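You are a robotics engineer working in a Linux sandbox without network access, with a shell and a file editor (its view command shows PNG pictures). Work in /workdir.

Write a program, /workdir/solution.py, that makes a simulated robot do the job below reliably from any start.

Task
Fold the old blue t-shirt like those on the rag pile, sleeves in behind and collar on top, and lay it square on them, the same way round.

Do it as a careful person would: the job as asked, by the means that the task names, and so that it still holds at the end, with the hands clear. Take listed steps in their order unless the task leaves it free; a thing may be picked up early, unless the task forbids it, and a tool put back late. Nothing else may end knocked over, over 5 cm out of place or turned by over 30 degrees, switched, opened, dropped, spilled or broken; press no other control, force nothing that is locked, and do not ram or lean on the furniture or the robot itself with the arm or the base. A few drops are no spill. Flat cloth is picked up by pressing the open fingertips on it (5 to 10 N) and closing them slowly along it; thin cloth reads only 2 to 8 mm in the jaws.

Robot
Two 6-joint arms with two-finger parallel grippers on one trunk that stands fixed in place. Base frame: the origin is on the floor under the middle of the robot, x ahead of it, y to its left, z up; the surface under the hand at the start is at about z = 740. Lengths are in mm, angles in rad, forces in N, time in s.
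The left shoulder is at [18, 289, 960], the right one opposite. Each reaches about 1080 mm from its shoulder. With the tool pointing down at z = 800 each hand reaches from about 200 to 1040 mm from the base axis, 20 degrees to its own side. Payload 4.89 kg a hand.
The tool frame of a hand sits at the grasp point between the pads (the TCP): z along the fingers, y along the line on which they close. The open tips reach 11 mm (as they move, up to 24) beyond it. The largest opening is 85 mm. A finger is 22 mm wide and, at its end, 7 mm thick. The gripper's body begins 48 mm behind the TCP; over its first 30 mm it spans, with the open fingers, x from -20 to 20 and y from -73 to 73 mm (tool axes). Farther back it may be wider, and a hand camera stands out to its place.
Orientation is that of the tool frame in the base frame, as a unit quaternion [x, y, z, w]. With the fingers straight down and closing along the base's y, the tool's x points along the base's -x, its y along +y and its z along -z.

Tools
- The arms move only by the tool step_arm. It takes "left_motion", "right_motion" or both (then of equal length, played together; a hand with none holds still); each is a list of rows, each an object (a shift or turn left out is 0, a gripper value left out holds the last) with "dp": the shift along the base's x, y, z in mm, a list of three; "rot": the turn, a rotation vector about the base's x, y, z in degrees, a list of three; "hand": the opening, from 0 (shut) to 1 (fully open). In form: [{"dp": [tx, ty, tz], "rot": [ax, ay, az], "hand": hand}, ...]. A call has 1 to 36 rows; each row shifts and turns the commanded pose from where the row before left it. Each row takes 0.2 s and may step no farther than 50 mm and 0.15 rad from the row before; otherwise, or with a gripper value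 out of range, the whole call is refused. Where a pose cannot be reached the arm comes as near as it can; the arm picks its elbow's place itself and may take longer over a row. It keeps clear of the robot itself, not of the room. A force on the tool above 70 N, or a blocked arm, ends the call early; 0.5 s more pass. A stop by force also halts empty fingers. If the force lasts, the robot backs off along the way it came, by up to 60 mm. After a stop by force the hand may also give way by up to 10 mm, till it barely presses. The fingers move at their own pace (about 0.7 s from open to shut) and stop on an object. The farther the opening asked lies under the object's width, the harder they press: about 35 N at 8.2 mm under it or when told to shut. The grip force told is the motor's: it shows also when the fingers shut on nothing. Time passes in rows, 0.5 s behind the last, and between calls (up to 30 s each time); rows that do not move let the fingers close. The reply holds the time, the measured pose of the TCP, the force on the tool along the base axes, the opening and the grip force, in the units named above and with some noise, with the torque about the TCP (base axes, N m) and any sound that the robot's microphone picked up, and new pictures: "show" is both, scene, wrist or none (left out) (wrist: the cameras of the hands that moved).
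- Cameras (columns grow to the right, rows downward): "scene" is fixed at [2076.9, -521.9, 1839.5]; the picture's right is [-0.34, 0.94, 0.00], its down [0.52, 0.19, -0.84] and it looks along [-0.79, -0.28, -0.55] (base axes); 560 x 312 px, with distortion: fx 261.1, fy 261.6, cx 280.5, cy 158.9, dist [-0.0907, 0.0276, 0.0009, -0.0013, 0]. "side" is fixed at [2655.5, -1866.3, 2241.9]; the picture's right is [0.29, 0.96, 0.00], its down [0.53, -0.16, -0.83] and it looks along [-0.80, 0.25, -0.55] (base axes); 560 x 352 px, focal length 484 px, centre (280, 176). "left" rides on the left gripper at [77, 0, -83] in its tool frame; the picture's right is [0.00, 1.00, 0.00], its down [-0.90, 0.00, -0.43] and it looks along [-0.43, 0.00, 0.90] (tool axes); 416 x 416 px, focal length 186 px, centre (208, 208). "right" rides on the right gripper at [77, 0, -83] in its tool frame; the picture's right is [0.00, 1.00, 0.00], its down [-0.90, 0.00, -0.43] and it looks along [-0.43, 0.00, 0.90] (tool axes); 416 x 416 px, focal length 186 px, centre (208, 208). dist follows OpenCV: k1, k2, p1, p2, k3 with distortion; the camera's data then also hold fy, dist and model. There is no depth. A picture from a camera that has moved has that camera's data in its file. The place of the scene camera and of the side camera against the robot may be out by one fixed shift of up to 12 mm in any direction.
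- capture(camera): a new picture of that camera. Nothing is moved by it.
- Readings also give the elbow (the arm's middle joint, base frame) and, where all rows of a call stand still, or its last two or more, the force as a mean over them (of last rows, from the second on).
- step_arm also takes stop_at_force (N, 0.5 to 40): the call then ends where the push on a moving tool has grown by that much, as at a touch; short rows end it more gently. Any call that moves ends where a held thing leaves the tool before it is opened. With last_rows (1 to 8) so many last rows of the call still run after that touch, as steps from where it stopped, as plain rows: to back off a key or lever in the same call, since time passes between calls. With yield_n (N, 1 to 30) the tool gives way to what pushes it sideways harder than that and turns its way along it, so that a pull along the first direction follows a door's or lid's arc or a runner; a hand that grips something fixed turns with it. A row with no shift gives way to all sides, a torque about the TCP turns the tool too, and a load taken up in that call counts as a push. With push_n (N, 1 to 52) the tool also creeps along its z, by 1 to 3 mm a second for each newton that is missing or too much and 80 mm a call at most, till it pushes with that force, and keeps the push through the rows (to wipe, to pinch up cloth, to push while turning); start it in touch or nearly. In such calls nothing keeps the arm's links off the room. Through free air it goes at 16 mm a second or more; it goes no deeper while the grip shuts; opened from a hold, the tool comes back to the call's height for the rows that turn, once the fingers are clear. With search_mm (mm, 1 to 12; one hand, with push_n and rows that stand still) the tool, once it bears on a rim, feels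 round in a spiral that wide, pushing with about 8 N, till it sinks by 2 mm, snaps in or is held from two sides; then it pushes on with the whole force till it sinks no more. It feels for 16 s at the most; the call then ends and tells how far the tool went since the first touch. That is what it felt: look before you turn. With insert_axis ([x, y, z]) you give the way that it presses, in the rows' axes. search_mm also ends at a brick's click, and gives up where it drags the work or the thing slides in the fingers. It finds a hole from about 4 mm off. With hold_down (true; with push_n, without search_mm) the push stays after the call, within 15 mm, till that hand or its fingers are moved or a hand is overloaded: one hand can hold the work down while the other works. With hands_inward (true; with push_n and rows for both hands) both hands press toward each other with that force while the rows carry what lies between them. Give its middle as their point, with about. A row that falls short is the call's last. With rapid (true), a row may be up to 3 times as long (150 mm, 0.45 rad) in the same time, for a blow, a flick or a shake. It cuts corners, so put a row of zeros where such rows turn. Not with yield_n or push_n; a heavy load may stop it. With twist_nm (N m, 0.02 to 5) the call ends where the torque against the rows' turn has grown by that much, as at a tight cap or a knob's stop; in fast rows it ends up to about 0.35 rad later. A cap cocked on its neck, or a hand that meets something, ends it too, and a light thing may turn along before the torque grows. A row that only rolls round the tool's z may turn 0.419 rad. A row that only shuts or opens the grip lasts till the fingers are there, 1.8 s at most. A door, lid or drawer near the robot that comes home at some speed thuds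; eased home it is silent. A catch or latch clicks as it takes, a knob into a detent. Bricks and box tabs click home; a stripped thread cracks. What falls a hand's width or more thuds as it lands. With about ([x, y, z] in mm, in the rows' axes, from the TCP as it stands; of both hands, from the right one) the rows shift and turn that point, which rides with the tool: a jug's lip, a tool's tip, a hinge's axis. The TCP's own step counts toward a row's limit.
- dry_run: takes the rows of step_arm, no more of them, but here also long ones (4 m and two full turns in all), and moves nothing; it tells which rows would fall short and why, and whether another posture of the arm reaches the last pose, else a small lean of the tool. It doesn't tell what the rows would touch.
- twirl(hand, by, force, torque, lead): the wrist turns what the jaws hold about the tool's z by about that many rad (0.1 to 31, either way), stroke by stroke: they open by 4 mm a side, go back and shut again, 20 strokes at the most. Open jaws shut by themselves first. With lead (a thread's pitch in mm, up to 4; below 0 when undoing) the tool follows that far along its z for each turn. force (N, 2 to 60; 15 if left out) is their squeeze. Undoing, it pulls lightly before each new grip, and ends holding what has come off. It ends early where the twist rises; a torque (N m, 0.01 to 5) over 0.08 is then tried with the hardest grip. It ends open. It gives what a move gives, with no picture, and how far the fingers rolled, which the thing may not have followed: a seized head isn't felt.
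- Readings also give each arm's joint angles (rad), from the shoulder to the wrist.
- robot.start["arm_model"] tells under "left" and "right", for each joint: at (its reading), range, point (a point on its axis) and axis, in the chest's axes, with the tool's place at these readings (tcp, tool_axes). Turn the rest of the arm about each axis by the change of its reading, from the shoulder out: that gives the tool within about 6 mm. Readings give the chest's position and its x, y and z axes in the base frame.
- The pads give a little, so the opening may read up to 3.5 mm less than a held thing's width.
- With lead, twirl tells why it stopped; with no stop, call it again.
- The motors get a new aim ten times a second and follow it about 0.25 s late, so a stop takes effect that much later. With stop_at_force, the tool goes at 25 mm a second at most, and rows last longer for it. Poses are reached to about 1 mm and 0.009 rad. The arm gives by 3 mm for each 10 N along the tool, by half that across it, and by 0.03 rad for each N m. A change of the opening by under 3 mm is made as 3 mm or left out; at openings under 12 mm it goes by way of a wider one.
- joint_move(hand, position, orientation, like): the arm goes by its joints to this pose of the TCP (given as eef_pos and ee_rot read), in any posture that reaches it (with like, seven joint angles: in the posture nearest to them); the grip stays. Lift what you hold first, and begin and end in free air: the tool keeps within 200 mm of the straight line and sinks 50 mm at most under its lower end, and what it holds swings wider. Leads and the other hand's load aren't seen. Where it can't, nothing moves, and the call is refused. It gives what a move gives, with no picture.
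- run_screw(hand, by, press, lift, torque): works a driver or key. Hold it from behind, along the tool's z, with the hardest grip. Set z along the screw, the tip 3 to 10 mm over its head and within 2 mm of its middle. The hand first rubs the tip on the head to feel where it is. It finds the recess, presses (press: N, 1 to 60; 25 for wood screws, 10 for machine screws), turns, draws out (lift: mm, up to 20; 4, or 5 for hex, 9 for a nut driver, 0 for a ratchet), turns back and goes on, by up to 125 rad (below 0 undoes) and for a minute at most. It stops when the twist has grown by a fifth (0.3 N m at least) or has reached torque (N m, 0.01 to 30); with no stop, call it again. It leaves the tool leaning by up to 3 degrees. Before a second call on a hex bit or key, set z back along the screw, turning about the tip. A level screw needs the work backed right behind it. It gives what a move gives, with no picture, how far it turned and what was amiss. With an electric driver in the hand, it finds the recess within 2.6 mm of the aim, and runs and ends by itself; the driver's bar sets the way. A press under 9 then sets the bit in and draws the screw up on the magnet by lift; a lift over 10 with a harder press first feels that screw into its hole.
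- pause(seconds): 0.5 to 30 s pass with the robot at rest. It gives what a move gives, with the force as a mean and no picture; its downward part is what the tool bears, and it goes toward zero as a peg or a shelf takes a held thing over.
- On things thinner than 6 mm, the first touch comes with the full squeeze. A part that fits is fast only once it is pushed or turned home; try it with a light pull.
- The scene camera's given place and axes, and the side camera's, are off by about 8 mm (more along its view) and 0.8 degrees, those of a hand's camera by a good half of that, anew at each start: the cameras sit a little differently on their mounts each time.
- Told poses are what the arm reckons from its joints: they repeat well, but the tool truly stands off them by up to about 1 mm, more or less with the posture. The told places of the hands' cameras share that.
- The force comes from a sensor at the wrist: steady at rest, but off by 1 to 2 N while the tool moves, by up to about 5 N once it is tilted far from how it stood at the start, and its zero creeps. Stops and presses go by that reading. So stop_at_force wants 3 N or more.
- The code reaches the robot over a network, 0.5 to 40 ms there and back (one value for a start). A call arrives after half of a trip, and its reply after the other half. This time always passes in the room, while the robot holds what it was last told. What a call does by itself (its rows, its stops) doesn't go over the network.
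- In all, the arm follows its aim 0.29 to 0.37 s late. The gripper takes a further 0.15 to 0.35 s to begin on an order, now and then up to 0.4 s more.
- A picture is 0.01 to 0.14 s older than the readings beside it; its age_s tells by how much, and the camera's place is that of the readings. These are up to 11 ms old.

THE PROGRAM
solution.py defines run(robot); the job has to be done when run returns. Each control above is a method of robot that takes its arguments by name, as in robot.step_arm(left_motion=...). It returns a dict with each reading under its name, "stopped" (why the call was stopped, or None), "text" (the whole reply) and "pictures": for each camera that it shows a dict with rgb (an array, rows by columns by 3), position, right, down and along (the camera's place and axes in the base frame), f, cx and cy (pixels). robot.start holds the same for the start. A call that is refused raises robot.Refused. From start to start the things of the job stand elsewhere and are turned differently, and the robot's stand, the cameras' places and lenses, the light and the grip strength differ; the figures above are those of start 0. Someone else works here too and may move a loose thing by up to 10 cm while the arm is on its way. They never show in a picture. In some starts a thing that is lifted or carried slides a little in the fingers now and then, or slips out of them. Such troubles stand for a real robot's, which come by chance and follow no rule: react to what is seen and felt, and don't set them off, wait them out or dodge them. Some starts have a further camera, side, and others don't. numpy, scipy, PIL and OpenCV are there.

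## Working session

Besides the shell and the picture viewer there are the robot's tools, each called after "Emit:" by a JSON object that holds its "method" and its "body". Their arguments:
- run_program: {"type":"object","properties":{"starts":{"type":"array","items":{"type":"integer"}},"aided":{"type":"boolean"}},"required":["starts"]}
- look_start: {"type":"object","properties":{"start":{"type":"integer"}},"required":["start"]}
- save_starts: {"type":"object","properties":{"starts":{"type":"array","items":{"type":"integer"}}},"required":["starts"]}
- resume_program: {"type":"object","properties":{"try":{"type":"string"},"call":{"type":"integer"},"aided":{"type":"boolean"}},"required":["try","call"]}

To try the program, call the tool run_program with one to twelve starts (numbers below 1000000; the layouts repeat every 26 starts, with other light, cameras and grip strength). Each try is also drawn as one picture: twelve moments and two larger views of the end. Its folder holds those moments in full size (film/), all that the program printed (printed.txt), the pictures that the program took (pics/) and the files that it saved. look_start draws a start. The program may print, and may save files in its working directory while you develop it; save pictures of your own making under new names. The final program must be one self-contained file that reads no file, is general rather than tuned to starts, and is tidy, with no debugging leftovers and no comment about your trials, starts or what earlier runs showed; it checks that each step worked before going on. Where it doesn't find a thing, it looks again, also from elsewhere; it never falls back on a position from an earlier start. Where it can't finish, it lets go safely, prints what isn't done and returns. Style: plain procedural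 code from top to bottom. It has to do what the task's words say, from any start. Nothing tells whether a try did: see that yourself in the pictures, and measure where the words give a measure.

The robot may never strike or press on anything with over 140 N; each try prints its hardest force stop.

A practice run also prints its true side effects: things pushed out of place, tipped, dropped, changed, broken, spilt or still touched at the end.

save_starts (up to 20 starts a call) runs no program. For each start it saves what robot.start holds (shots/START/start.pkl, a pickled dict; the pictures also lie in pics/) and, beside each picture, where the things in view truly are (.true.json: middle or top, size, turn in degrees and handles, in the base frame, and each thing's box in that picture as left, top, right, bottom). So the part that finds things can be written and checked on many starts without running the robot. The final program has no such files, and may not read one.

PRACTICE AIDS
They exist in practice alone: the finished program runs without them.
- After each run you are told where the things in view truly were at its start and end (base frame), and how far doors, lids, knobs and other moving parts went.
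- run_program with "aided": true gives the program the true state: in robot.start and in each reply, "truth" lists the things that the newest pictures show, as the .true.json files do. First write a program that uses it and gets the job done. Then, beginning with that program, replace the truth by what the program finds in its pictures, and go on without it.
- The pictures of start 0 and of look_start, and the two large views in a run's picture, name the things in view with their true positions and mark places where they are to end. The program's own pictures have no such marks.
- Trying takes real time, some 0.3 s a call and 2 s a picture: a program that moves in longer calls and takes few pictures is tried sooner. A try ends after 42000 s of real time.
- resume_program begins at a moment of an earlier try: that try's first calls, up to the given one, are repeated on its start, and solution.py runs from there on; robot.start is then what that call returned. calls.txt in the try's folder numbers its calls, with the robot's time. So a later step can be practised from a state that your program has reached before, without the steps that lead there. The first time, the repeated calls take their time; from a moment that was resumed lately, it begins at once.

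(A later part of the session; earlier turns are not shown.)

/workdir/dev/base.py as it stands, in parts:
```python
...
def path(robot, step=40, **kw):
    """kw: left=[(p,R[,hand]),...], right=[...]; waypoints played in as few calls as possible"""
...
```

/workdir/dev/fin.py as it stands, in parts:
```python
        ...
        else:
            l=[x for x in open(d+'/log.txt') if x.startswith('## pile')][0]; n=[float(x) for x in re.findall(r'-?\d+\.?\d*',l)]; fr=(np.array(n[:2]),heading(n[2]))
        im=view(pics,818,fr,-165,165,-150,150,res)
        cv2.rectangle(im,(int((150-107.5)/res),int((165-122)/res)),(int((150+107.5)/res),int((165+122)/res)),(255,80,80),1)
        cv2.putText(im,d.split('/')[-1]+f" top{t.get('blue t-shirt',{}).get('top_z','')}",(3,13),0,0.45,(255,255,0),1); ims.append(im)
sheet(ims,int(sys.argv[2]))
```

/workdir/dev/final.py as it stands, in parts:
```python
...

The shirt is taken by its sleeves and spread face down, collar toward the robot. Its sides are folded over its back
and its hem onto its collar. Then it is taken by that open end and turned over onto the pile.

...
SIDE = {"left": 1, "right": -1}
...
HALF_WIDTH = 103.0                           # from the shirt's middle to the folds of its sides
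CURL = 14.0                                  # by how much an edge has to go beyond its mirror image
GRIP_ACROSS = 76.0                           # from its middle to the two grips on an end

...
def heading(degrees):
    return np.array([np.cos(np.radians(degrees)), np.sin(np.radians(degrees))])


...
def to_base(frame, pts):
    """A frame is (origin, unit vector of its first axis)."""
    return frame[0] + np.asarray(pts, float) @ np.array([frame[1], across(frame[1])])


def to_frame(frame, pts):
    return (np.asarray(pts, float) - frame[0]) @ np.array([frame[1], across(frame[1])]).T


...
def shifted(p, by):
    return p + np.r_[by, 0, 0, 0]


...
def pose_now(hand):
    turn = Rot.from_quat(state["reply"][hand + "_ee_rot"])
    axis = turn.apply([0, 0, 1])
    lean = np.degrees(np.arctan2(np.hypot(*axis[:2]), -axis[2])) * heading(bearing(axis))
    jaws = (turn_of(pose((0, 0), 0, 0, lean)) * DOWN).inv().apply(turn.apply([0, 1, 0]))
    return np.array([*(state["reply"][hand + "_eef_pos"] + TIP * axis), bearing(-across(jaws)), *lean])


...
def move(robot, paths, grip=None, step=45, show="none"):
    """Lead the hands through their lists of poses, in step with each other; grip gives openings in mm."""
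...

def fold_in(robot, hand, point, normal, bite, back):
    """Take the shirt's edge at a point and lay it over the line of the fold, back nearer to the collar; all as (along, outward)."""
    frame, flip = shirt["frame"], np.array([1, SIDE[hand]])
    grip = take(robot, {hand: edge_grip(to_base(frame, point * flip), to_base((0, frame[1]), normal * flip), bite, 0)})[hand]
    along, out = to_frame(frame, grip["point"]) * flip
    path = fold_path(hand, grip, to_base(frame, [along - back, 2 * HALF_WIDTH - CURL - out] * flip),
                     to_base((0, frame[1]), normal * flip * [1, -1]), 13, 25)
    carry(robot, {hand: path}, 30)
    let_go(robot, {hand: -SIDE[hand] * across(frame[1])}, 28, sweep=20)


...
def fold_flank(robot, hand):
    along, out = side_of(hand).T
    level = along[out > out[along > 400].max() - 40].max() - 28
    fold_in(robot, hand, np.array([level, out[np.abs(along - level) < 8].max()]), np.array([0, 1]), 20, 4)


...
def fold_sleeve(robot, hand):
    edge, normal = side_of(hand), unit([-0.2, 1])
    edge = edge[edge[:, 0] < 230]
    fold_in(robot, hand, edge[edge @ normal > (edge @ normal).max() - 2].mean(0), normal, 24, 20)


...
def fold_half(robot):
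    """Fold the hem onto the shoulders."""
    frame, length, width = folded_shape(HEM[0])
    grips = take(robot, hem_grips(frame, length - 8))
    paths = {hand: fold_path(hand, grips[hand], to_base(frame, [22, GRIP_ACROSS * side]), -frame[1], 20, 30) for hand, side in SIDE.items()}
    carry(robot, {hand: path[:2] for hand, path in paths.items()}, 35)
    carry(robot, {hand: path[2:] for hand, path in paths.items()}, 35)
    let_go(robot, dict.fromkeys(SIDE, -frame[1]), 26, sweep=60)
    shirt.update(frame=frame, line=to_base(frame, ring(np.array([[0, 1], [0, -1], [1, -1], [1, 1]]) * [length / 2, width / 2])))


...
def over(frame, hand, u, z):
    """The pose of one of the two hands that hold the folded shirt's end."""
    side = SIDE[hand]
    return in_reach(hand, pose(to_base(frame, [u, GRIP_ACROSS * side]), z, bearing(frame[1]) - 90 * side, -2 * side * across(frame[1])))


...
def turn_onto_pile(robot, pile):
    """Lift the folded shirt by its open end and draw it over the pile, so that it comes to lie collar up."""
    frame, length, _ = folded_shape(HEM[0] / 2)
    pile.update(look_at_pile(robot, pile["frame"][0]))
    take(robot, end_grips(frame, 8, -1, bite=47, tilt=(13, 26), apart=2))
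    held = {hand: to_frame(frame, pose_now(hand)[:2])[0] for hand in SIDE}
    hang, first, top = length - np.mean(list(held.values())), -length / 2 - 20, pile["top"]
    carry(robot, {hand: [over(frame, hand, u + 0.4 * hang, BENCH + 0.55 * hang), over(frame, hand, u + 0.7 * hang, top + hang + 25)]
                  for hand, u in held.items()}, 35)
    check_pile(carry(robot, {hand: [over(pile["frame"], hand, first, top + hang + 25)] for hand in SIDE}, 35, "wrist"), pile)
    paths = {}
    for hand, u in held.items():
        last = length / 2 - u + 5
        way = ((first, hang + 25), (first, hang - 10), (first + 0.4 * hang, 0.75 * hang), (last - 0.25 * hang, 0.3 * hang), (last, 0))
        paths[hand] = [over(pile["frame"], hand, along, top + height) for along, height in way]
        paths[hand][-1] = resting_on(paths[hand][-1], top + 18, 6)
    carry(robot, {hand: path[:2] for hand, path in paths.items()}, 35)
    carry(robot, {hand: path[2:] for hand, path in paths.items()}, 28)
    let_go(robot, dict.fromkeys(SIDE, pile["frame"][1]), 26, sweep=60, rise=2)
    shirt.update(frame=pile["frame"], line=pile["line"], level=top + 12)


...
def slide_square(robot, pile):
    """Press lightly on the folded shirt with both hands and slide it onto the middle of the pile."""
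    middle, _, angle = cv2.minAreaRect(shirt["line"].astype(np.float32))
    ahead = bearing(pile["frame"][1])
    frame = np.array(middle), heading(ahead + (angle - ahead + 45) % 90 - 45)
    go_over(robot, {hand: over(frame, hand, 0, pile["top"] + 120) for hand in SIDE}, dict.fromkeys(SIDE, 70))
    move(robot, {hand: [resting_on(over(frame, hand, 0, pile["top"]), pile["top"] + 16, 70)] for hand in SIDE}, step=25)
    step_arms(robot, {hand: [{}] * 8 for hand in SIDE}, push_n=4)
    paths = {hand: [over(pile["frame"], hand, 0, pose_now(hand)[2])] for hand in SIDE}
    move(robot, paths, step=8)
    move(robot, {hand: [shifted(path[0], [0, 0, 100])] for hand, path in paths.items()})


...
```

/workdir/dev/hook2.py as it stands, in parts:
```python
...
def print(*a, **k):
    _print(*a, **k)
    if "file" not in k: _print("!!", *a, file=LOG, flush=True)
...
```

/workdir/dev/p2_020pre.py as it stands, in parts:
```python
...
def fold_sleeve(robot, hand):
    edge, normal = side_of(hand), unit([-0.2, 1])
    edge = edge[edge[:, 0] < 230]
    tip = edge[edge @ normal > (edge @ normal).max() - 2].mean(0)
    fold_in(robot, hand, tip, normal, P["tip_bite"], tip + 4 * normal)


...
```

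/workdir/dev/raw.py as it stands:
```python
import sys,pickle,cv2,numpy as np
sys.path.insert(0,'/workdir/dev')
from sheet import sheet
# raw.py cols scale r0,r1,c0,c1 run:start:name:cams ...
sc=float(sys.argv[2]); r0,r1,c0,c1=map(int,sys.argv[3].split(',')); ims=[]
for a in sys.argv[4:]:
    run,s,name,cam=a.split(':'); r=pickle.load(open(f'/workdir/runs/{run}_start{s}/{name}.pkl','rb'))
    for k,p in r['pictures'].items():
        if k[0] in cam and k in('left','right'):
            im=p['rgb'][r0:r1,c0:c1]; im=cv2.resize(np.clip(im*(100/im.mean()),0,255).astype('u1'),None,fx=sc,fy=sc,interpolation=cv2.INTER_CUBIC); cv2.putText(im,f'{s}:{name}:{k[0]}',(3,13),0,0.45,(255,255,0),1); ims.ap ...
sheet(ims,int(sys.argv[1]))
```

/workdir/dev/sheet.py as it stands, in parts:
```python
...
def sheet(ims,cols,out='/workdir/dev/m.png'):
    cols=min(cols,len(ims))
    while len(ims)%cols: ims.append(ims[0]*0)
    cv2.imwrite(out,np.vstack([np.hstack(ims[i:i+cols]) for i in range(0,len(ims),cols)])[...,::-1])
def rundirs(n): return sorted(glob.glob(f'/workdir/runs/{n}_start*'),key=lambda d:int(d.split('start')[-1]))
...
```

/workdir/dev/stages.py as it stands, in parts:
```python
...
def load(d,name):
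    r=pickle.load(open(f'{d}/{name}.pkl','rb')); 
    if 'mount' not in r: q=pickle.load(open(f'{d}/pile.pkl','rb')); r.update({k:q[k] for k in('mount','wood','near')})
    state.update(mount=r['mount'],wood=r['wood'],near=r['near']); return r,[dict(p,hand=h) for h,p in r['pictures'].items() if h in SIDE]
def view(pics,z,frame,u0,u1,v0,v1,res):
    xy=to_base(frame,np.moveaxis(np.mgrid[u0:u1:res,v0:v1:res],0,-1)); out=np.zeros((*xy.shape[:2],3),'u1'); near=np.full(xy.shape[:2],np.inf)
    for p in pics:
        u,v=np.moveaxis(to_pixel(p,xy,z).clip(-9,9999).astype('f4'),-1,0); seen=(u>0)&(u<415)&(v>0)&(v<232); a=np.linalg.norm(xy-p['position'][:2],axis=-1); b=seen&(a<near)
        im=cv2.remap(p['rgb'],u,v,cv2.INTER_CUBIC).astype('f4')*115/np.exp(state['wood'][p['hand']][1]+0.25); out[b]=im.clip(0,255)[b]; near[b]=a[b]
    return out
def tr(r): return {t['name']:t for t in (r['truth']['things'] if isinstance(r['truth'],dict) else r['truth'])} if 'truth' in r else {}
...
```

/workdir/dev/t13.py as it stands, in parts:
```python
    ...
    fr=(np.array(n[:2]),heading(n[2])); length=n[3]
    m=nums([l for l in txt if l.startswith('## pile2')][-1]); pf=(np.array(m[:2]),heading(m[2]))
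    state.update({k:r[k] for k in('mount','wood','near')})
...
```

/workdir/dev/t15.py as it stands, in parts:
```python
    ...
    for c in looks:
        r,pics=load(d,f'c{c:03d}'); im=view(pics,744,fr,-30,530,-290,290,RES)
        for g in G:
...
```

View /workdir/dev/m.png

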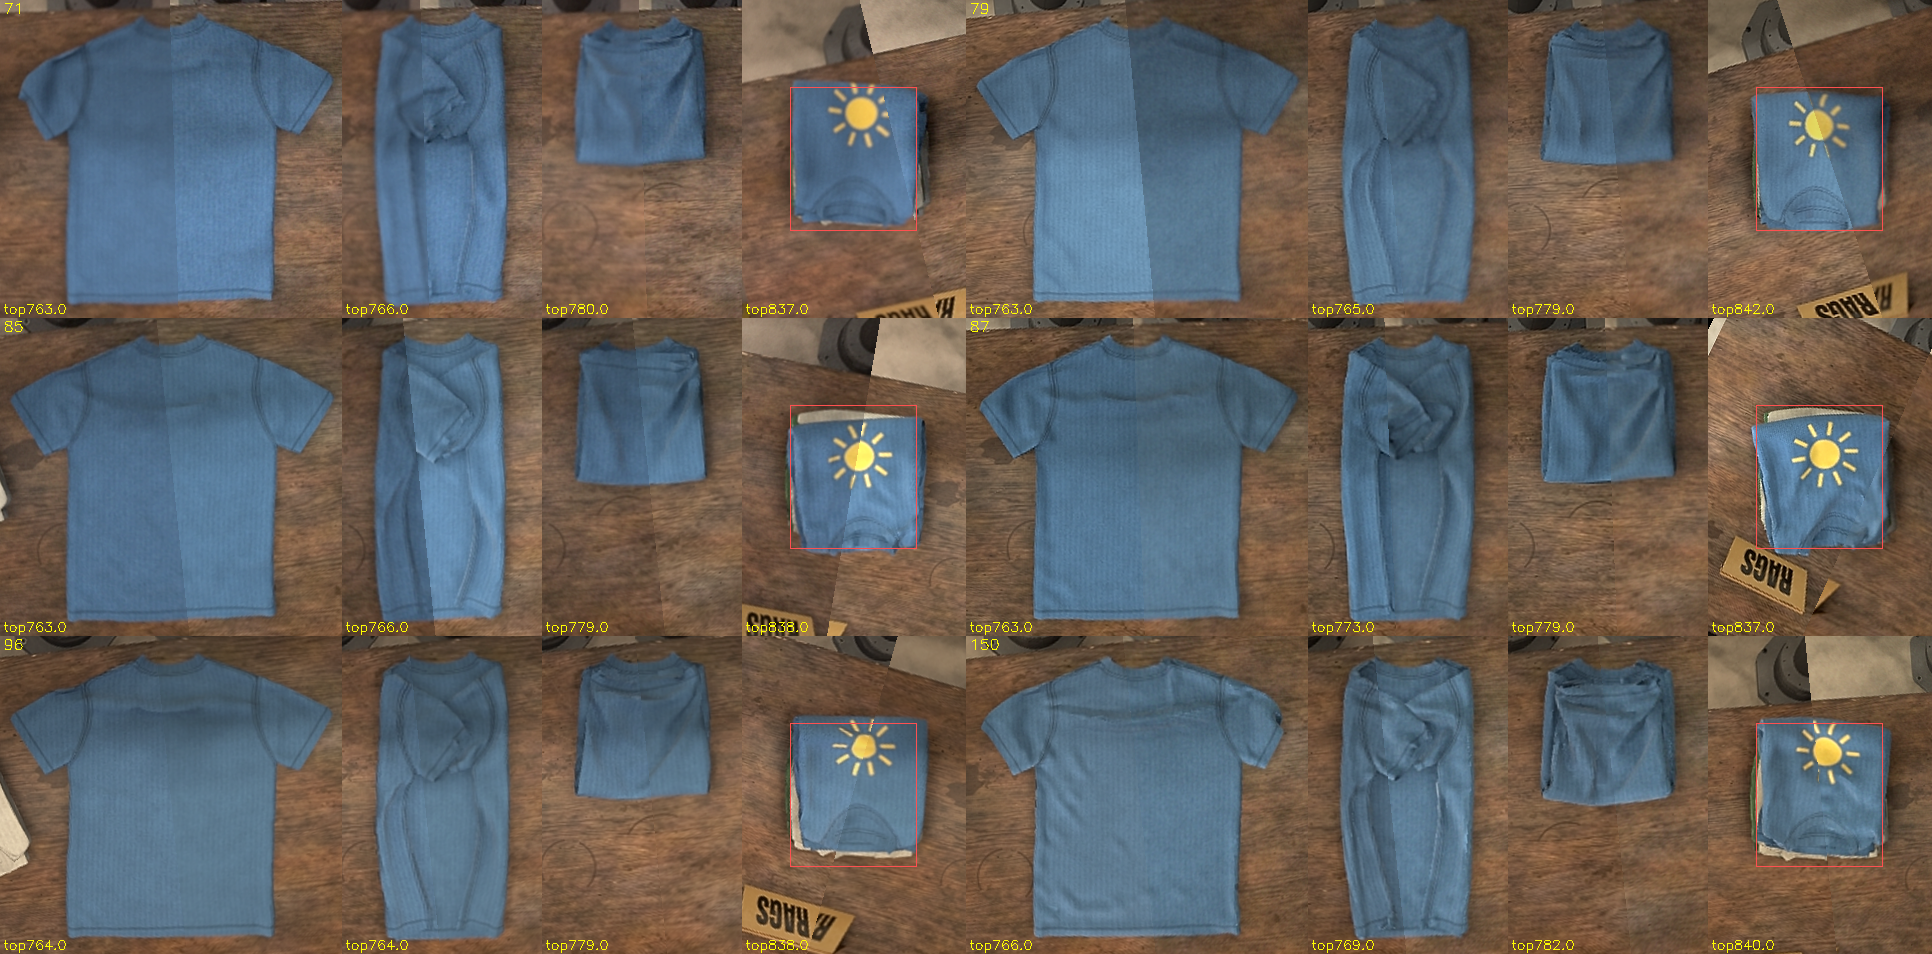

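```bash
cd /workdir && cat dev/fin.py; cat > dev/t17.py <<'EOF'
import sys; sys.path.insert(0,'/workdir/dev')
from stages import *
import re
np.set_printoptions(linewidth=200,suppress=True,precision=0)
ims=[]
for d in rundirs(sys.argv[1]):
    L=open(d+'/log.txt').read().split('\n')
    i=[k for k,l in enumerate(L) if 'turn_onto_pile/let_go' in l]
    if not i: continue
    c=int(L[i[-1]+1].split()[0]); r,pics=load(d,f'c{c:03d}')
    n=[float(x) for x in re.findall(r'-?\d+\.?\d*',[x for x in L if x.startswith('## pile2')][-1][8:])]; fr=(np.array(n[:2]),heading(n[2]))
    row=[]
    for p in pics:
        res=0.75; im=view([p],822,fr,-160,160,-150,150,res)
        cv2.rectangle(im,(int((150-107.5)/res),int((160-122)/res)),(int((150+107.5)/res),int((160+122)/res)),(255,80,80),1)
        cv2.putText(im,d.split('start')[-1]+p['hand'][0],(3,13),0,0.5,(255,255,0),1); ims.append(im)
    t=tr(r).get('blue t-shirt')
    if t: print(d[-3:],'centre',to_frame(fr,t['centre'][:2]),'corners',*to_frame(fr,np.array(t['corners'])[:,:2]),np.array(t['corners'])[:,2],'neck',to_frame(fr,t['neck'][:2]),'top',t['top_z'])
sheet(ims,4)
EOF
python3 dev/t17.py 024
```

```text
import sys,re; sys.path.insert(0,'/workdir/dev')
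from stages import *
from sheet import sheet
# fin.py res cols run:start ... : both hand views of the end, in the pile's true frame
res=float(sys.argv[1]); ims=[]
for a in sys.argv[3:]:
    ds=rundirs(a) if ':' not in a else ['/workdir/runs/%s_start%s'%tuple(a.split(':'))]
    for d in ds:
        try: r,pics=load(d,'final')
        except FileNotFoundError: continue
        t=tr(r); w=t.get('folded white t-shirt')
        if w: fr=(np.array(w['centre'][:2]),heading(w['yaw']+90))
        else:
            l=[x for x in open(d+'/log.txt') if x.startswith('## pile')][0]; n=[float(x) for x in re.findall(r'-?\d+\.?\d*',l)]; fr=(np.array(n[:2]),heading(n[2]))
        im=view(pics,818,fr,-165,165,-150,150,res)
        cv2.rectangle(im,(int((150-107.5)/res),int((165-122)/res)),(int((150+107.5)/res),int((165+122)/res)),(255,80,80),1)
        cv2.putText(im,d.split('/')[-1]+f" top{t.get('blue t-shirt',{}).get('top_z','')}",(3,13),0,0.45,(255,255,0),1); ims.append(im)
sheet(ims,int(sys.argv[2]))
t71 centre [-20.   4.] corners [-127. -103.] [  98. -100.] [111.  86.] [-104.  118.] [820. 807. 813. 797.] neck [95.  0.] top 837.0
t79 centre [-7. -1.] corners [-105. -115.] [ 111. -100.] [115.  97.] [-104.  109.] [809. 810. 807. 829.] neck [101.  -2.] top 842.0
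t85 centre [-9. -3.] corners [-110.  110.] [-106. -115.] [111. -98.] [110.  97.] [815. 811. 808. 815.] neck [101.  -2.] top 835.0
t87 centre [-11.  -5.] corners [-104.  107.] [-107. -119.] [101. -99.] [110.  96.] [830. 819. 817. 809.] neck [95. -3.] top 837.0
t96 centre [-12.  -0.] corners [-116.  112.] [-110. -115.] [103. -93.] [113.  95.] [820. 806. 806. 805.] neck [99. -0.] top 836.0
150 centre [-8.  1.] corners [-109. -109.] [103. -98.] [ 95. 104.] [-100.  110.] [807. 825. 815. 830.] neck [96.  2.] top 843.0
```

View /workdir/dev/m.png

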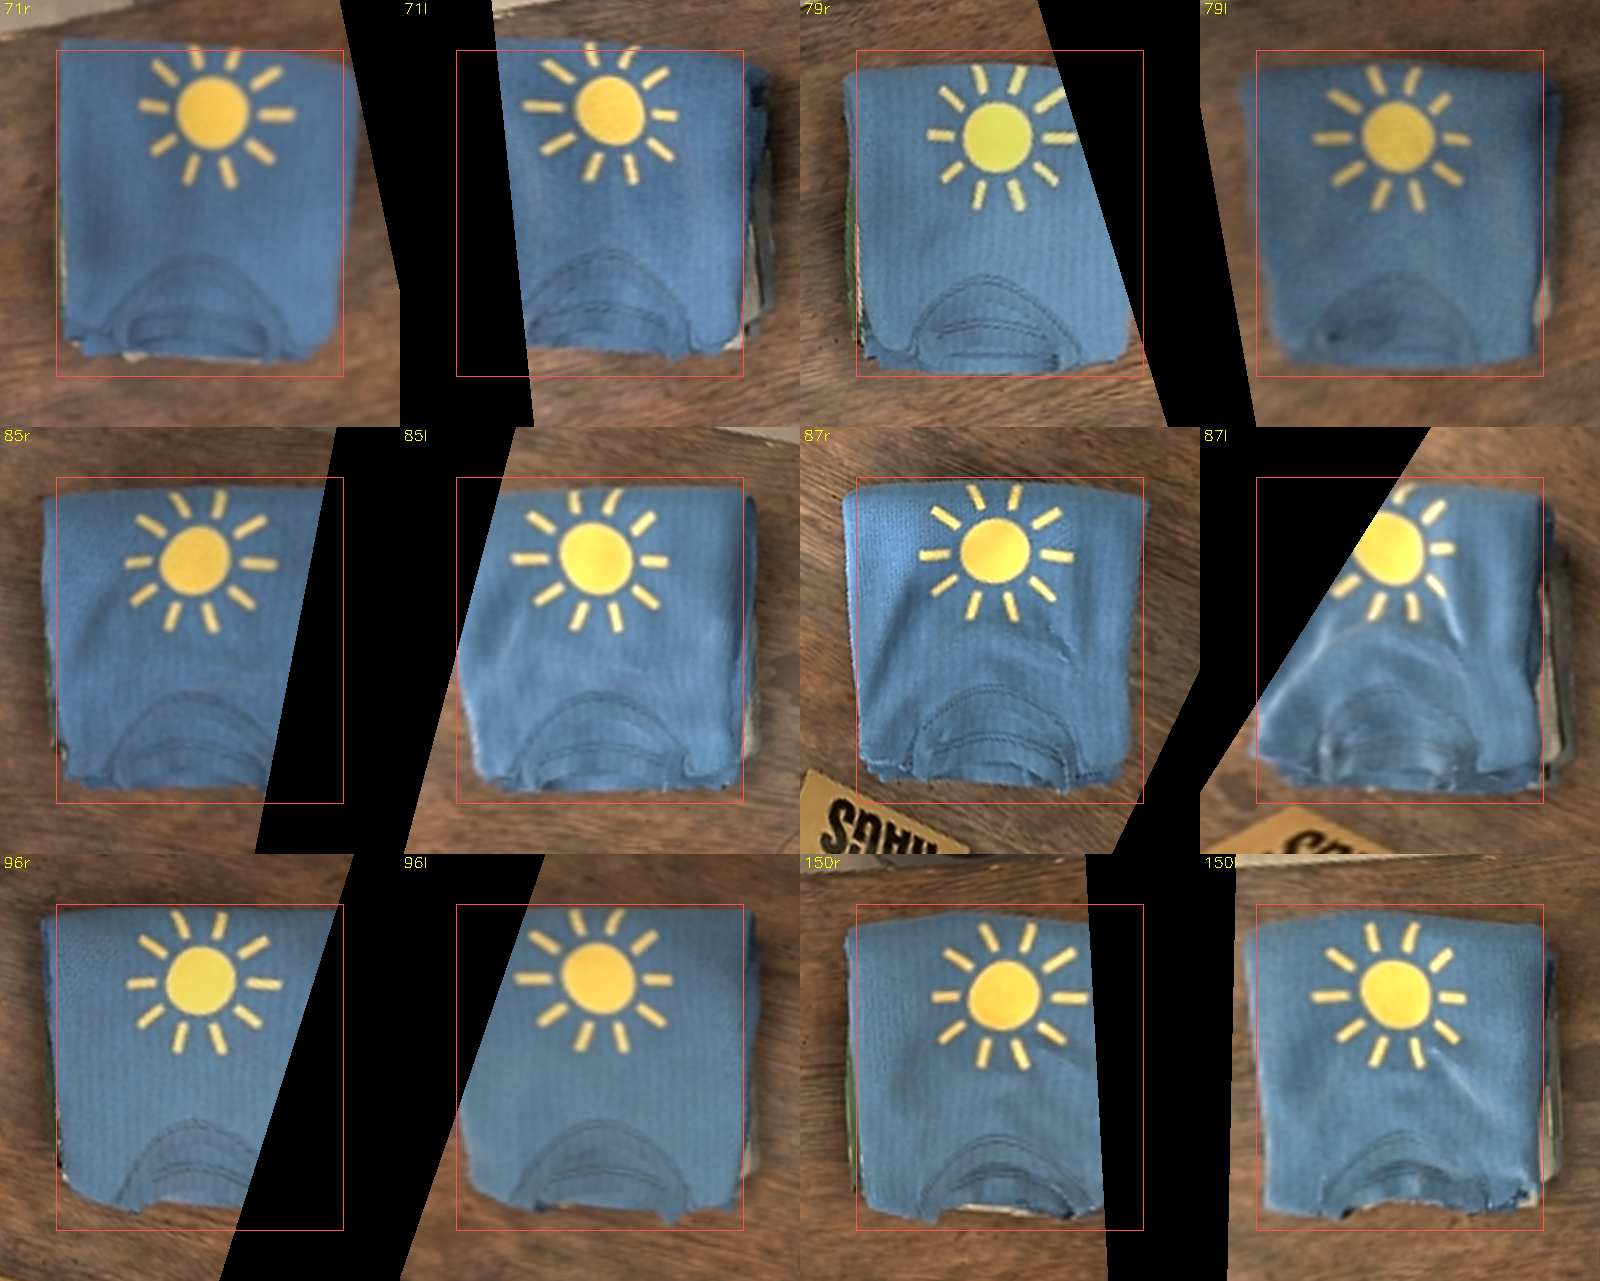

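```bash
cd /workdir && for s in 96 150 85 87; do grep -E 'fold_half|grips' runs/024_start$s/log.txt | grep -A5 -m1 -B0 'fold_half/take' >/dev/null; grep -A9 -m1 'fold_half/take' runs/024_start$s/log.txt | cut -c1-170 | sed -n 4,9p; done; cat > dev/t18.py <<'EOF'
import sys,pickle,glob,re
exec(open('/workdir/dev/final.py').read())
np.set_printoptions(linewidth=200,suppress=True,precision=0)
def tr(r): return {t['name']:t for t in (r['truth']['things'] if isinstance(r['truth'],dict) else r['truth'])} if 'truth' in r else {}
for run in sys.argv[1:]:
  for d in sorted(glob.glob('/workdir/runs/%s_*'%run)):
    T=open(d+'/log.txt').read().split('\n'); o=[d.split('start')[-1].ljust(3)]
    for tag in ('strip','packet'):
        try: r=pickle.load(open(f'{d}/{tag}.pkl','rb'))
        except FileNotFoundError: continue
        n=[float(x) for x in re.findall(r'-?\d+\.?\d*',[x for x in T if x.startswith('## '+tag)][0])]; fr=(np.array(n[:2]),heading(n[2]))
        t=tr(r).get('blue t-shirt')
        if t: o+= [tag,'L%.0f W%.0f'%(n[3],n[4]),'hem',*to_frame(fr,np.array(t['own_corners'])[:2,:2]),'neck',to_frame(fr,t['neck'][:2]),'|']
    print(*o)
EOF
python3 dev/t18.py 024 020; python3 dev/raw.py 6 1.2 90,340,80,340 $(for s in 96 150 87; do c=$(grep -m1 'fold_half/let_go' runs/024_start$s/log.txt | cut -d' ' -f1); echo 024:$s:c0$((c-3)):lr 024:$s:c0$((c-1)):lr 024:$s:c0$((c+3)):lr; done)
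```

```text
52 fold_half/take t=135.0 real=1371 l[906, 135, 768] F6.6 gap4.8 g20 r[899, -26, 768] F6.0 gap6.3 g3 
   grips [(8, array([3, 3]), array([941.2, 128.8])), (24, array([6, 6]), array([933.2, -23.2]))]
53 fold_half/carry t=137.8 real=1430 l[710, 156, 966] F0.1 gap4.1 g33 r[699, -8, 969] F0.4 gap3.3 g32 
54 fold_half/carry t=140.2 real=1481 l[512, 175, 786] F0.7 gap4.1 g33 r[496, 11, 786] F0.2 gap3.3 g33 
55 fold_half/let_go t=141.8 real=1507 l[512, 175, 785] F0.8 gap25.9 g0 r[496, 11, 786] F-0.2 gap26.3 g0 
56 fold_half/let_go t=144.3 real=1531 l[434, 188, 891] F0.3 gap25.9 g0 r[419, 4, 889] F-0.6 gap26.3 g0 
52 fold_half/take t=140.4 real=1452 l[906, 133, 768] F6.8 gap5.0 g7 r[894, -29, 768] F6.1 gap2.9 g36 
   grips [(8, array([3, 3]), array([939.4, 127. ])), (22, array([6, 6]), array([928.7, -24.7]))]
53 fold_half/carry t=143.5 real=1504 l[715, 152, 961] F0.5 gap4.7 g6 r[702, -11, 964] F0.7 gap2.9 g37 
54 fold_half/carry t=146.6 real=1563 l[518, 171, 786] F0.6 gap4.7 g6 r[505, 8, 787] F0.6 gap2.9 g37 
55 fold_half/let_go t=148.0 real=1591 l[518, 171, 786] F0.5 gap25.9 g0 r[505, 8, 787] F0.2 gap25.6 g0 
56 fold_half/let_go t=150.5 real=1617 l[441, 184, 891] F0.1 gap25.9 g0 r[427, 1, 891] F-0.6 gap25.6 g0 
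52 fold_half/take t=132.0 real=1611 l[914, 135, 769] F6.5 gap6.0 g6 r[905, -30, 768] F6.6 gap7.7 g7 
   grips [(20, array([3, 3]), array([947.2, 125.1])), (26, array([6, 6]), array([938.3, -26.9]))]
53 fold_half/carry t=135.6 real=1691 l[718, 158, 966] F-1.0 gap5.6 g4 r[704, -9, 969] F-1.9 gap4.8 g35 
54 fold_half/carry t=138.7 real=1767 l[520, 182, 786] F-0.4 gap5.6 g4 r[502, 13, 788] F-1.1 gap4.4 g35 
55 fold_half/let_go t=140.0 real=1793 l[520, 182, 786] F-0.7 gap26.4 g0 r[502, 13, 786] F-1.3 gap26.4 g0 
56 fold_half/let_go t=142.5 real=1812 l[444, 204, 890] F-1.2 gap26.4 g0 r[425, 5, 890] F-1.8 gap26.4 g0 
54 fold_half/take t=132.2 real=1538 l[852, 87, 767] F7.2 gap6.8 g7 r[850, -69, 767] F9.3 gap4.4 g36 
   grips [(8, array([6, 6]), array([884.9,  84.1])), (8, array([6, 6]), array([884.7, -68. ]))]
55 fold_half/carry t=135.0 real=1600 l[654, 96, 965] F-0.8 gap3.6 g37 r[652, -63, 966] F0.3 gap4.0 g37 
56 fold_half/carry t=137.2 real=1657 l[454, 103, 786] F0.1 gap3.6 g36 r[448, -56, 786] F0.5 gap4.0 g37 
57 fold_half/let_go t=138.5 real=1690 l[454, 103, 786] F-0.1 gap26.4 g0 r[448, -56, 785] F0.7 gap26.0 g0 
58 fold_half/let_go t=141.1 real=1722 l[378, 112, 892] F-1.2 gap26.4 g0 r[372, -58, 891] F-0.4 gap26.0 g0 
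150 strip L479 W219 hem [455.  33.] [452. -30.] neck [15.  3.] | packet L255 W219 hem [35. 29.] [ 39. -35.] neck [17.  0.] |
71  strip L501 W218 hem [475.  29.] [480. -28.] neck [21.  3.] | packet L259 W213 hem [31. 25.] [ 29. -33.] neck [22. -1.] |
79  strip L493 W216 hem [470.  31.] [468. -23.] neck [20. -2.] | packet L253 W212 hem [32. 30.] [ 32. -46.] neck [19. -3.] |
85  strip L495 W215 hem [463.  34.] [472. -34.] neck [19. -6.] | packet L255 W208 hem [34. 35.] [ 22. -40.] neck [17. -5.] |
87  strip L490 W219 hem [464.  27.] [470. -29.] neck [21. -2.] | packet L249 W220 hem [26. 29.] [ 26. -42.] neck [19. -5.] |
96  strip L492 W219 hem [468.  32.] [467. -25.] neck [18. -2.] | packet L254 W218 hem [31. 32.] [ 48. -79.] neck [16.  0.] |
31  strip L486 W206 hem [474.  54.] [479. -61.] neck [ 23. -21.] | packet L241 W209 hem [15. 58.] [ 13. -61.] neck [ 18. -19.] |
43  strip L488 W205 hem [482.  54.] [470. -41.] neck [20. -1.] | packet L246 W209 hem [14. 39.] [ 26. -33.] neck [19. -4.] |
48  strip L490 W206 hem [478.  58.] [479. -49.] neck [19.  1.] | packet L253 W203 hem [22. 56.] [ 33. -53.] neck [17.  2.] |
60  strip L490 W206 hem [479.  52.] [469. -50.] neck [20. -8.] | packet L243 W203 hem [19. 47.] [ 18. -49.] neck [16. -8.] |
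80  strip L491 W208 hem [476.  50.] [462. -33.] neck [20.  9.] | packet L248 W206 hem [19. 35.] [ 40. -57.] neck [21.  0.] |
98  strip L505 W208 hem [435.  62.] [485. -31.] neck [19. -6.] |
```

View /workdir/dev/m.png

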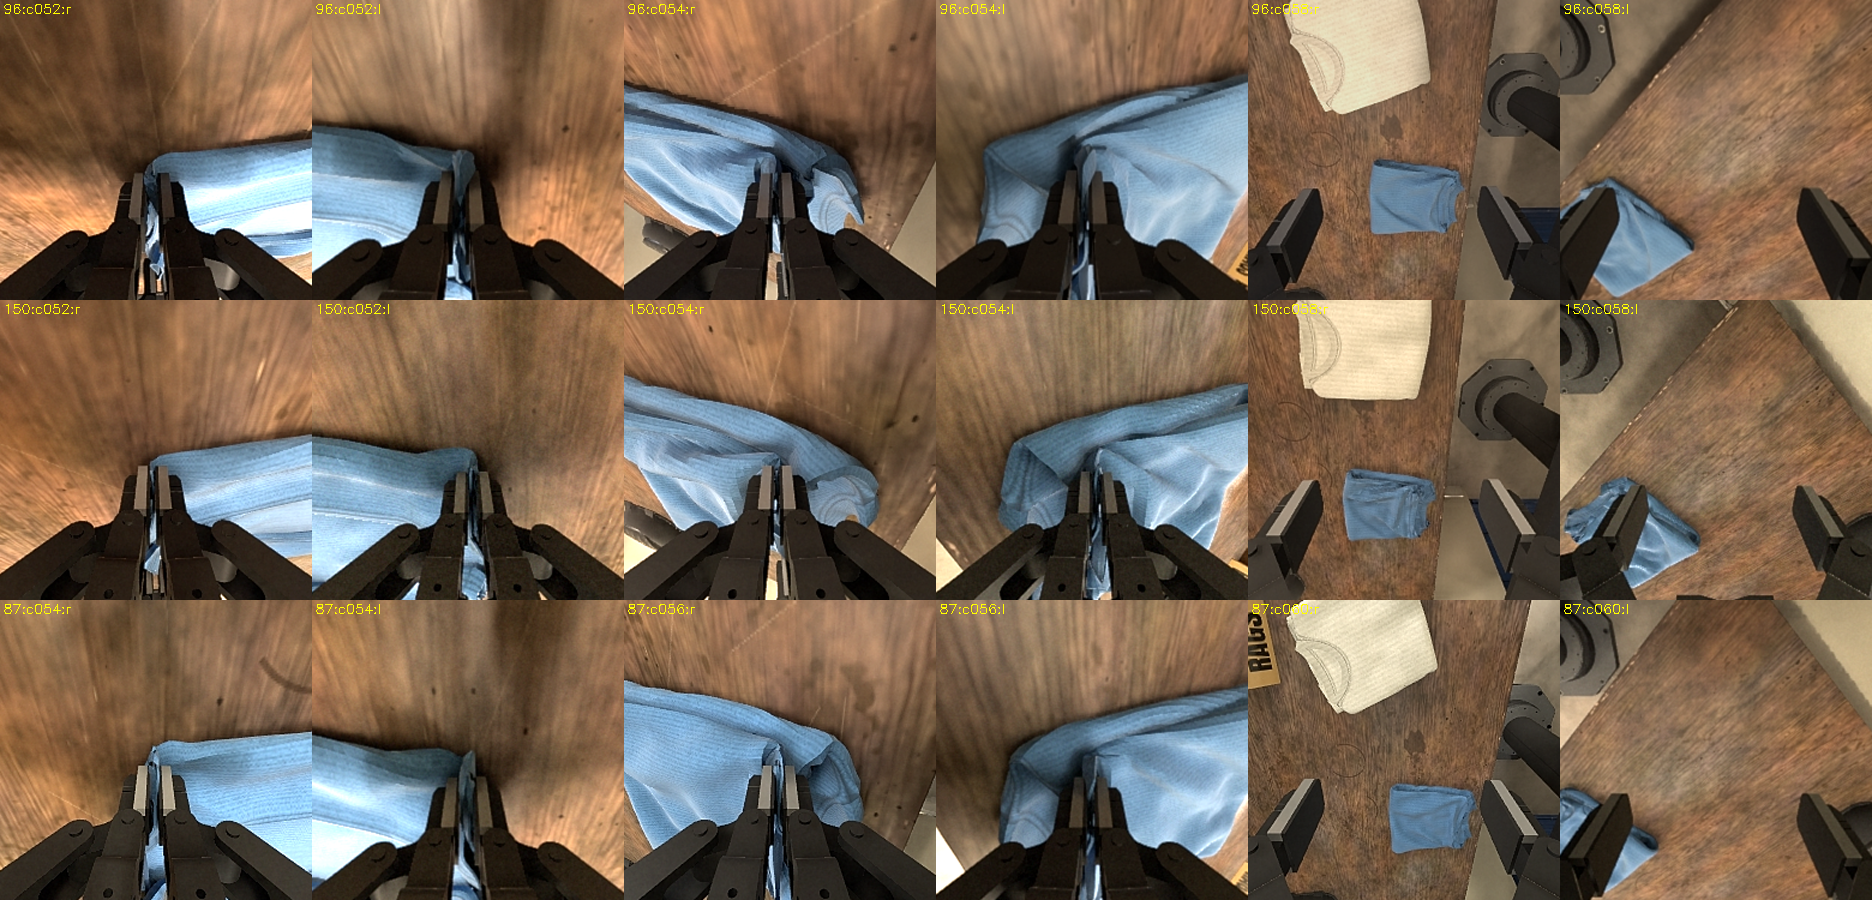

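```bash
cd /workdir && python3 - <<'EOF'
s=open('dev/final.py').read()
def rep(a,b):
    global s
    assert s.count(a)==1,(s.count(a),a)
    s=s.replace(a,b)
rep('''CURL = 14.0                                  # by how much an edge has to go beyond its mirror image
''','')
rep('''def fold_in(robot, hand, point, normal, bite, back):
    """Take the shirt's edge at a point and lay it over the line of the fold, back nearer to the collar; all as (along, outward)."""''',
'''def fold_in(robot, hand, point, normal, bite, beyond):
    """Take the shirt's edge at a point and lay it beyond its mirror image in the line of the fold; all as (along, outward)."""''')
rep('to_base(frame, [along - back, 2 * HALF_WIDTH - CURL - out] * flip)','to_base(frame, np.add([along, 2 * HALF_WIDTH - out], beyond) * flip)')
rep('np.array([0, 1]), 20, 4)','np.array([0, 1]), bite=20, beyond=(-4, -11))')
rep('''    fold_in(robot, hand, edge[edge @ normal > (edge @ normal).max() - 2].mean(0), normal, 24, 20)
''','''    tip = edge[edge @ normal > (edge @ normal).max() - 2].mean(0)
    fold_in(robot, hand, tip, normal, bite=24, beyond=(-28, -20 if hand == "left" else -26))
''')
rep('to_base(frame, [22, GRIP_ACROSS * side])','to_base(frame, [11, GRIP_ACROSS * side])')
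rep('last = length / 2 - u + 5','last = length / 2 - u + 7')
rep('''    paths = {hand: [over(pile["frame"], hand, 0, pose_now(hand)[2])] for hand in SIDE}
    move(robot, paths, step=8)
    move(robot, {hand: [shifted(path[0], [0, 0, 100])] for hand, path in paths.items()})
''','''    move(robot, {hand: [over(pile["frame"], hand, 0, pose_now(hand)[2])] for hand in SIDE}, step=8)
    move(robot, {hand: [over(pile["frame"], hand, 0, pile["top"] + 120)] for hand in SIDE})
''')
rep('''The shirt is taken by its sleeves and spread face down, collar toward the robot. Its sides are folded over its back
and its hem onto its collar.''','''The shirt is taken by its sleeves and spread face down, collar toward the robot. Its sides and sleeves are folded over
its back, and its hem onto its collar.''')
open('dev/final.py','w').write(s)
EOF
python3 dev/mock.py 024_start85 | tail -3 | cut -c1-160; python3 -m pyflakes dev/final.py; ls runs/024_start85/pics | head -12; ls runs/024_start85/pics | tail -6; cat runs/024_start85/pics/$(ls runs/024_start85/pics | grep json | tail -1); cp dev/final.py solution.py; awk 'length>140' solution.py | wc -l
```

```text
The shirt lies folded on the pile, within 12 mm of its edges.
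000_left.json
000_left.png
000_right.json
000_right.png
000_scene.json
000_scene.png
000_side.json
000_side.png
001_left.json
001_left.png
001_right.json
001_right.png
102_right.json
102_right.png
103_left.json
103_left.png
103_right.json
103_right.png
{"position": [619.9, -505.1, 1216.3], "right": [-1.0, 0.0025, -0.0023], "down": [0.0012, 0.9029, 0.43], "along": [0.0031, 0.43, -0.9029], "f": 185.9, "cx": 208.0, "cy": 208.0, "age_s": 0.023}1
python3.13: No module named pyflakes
```

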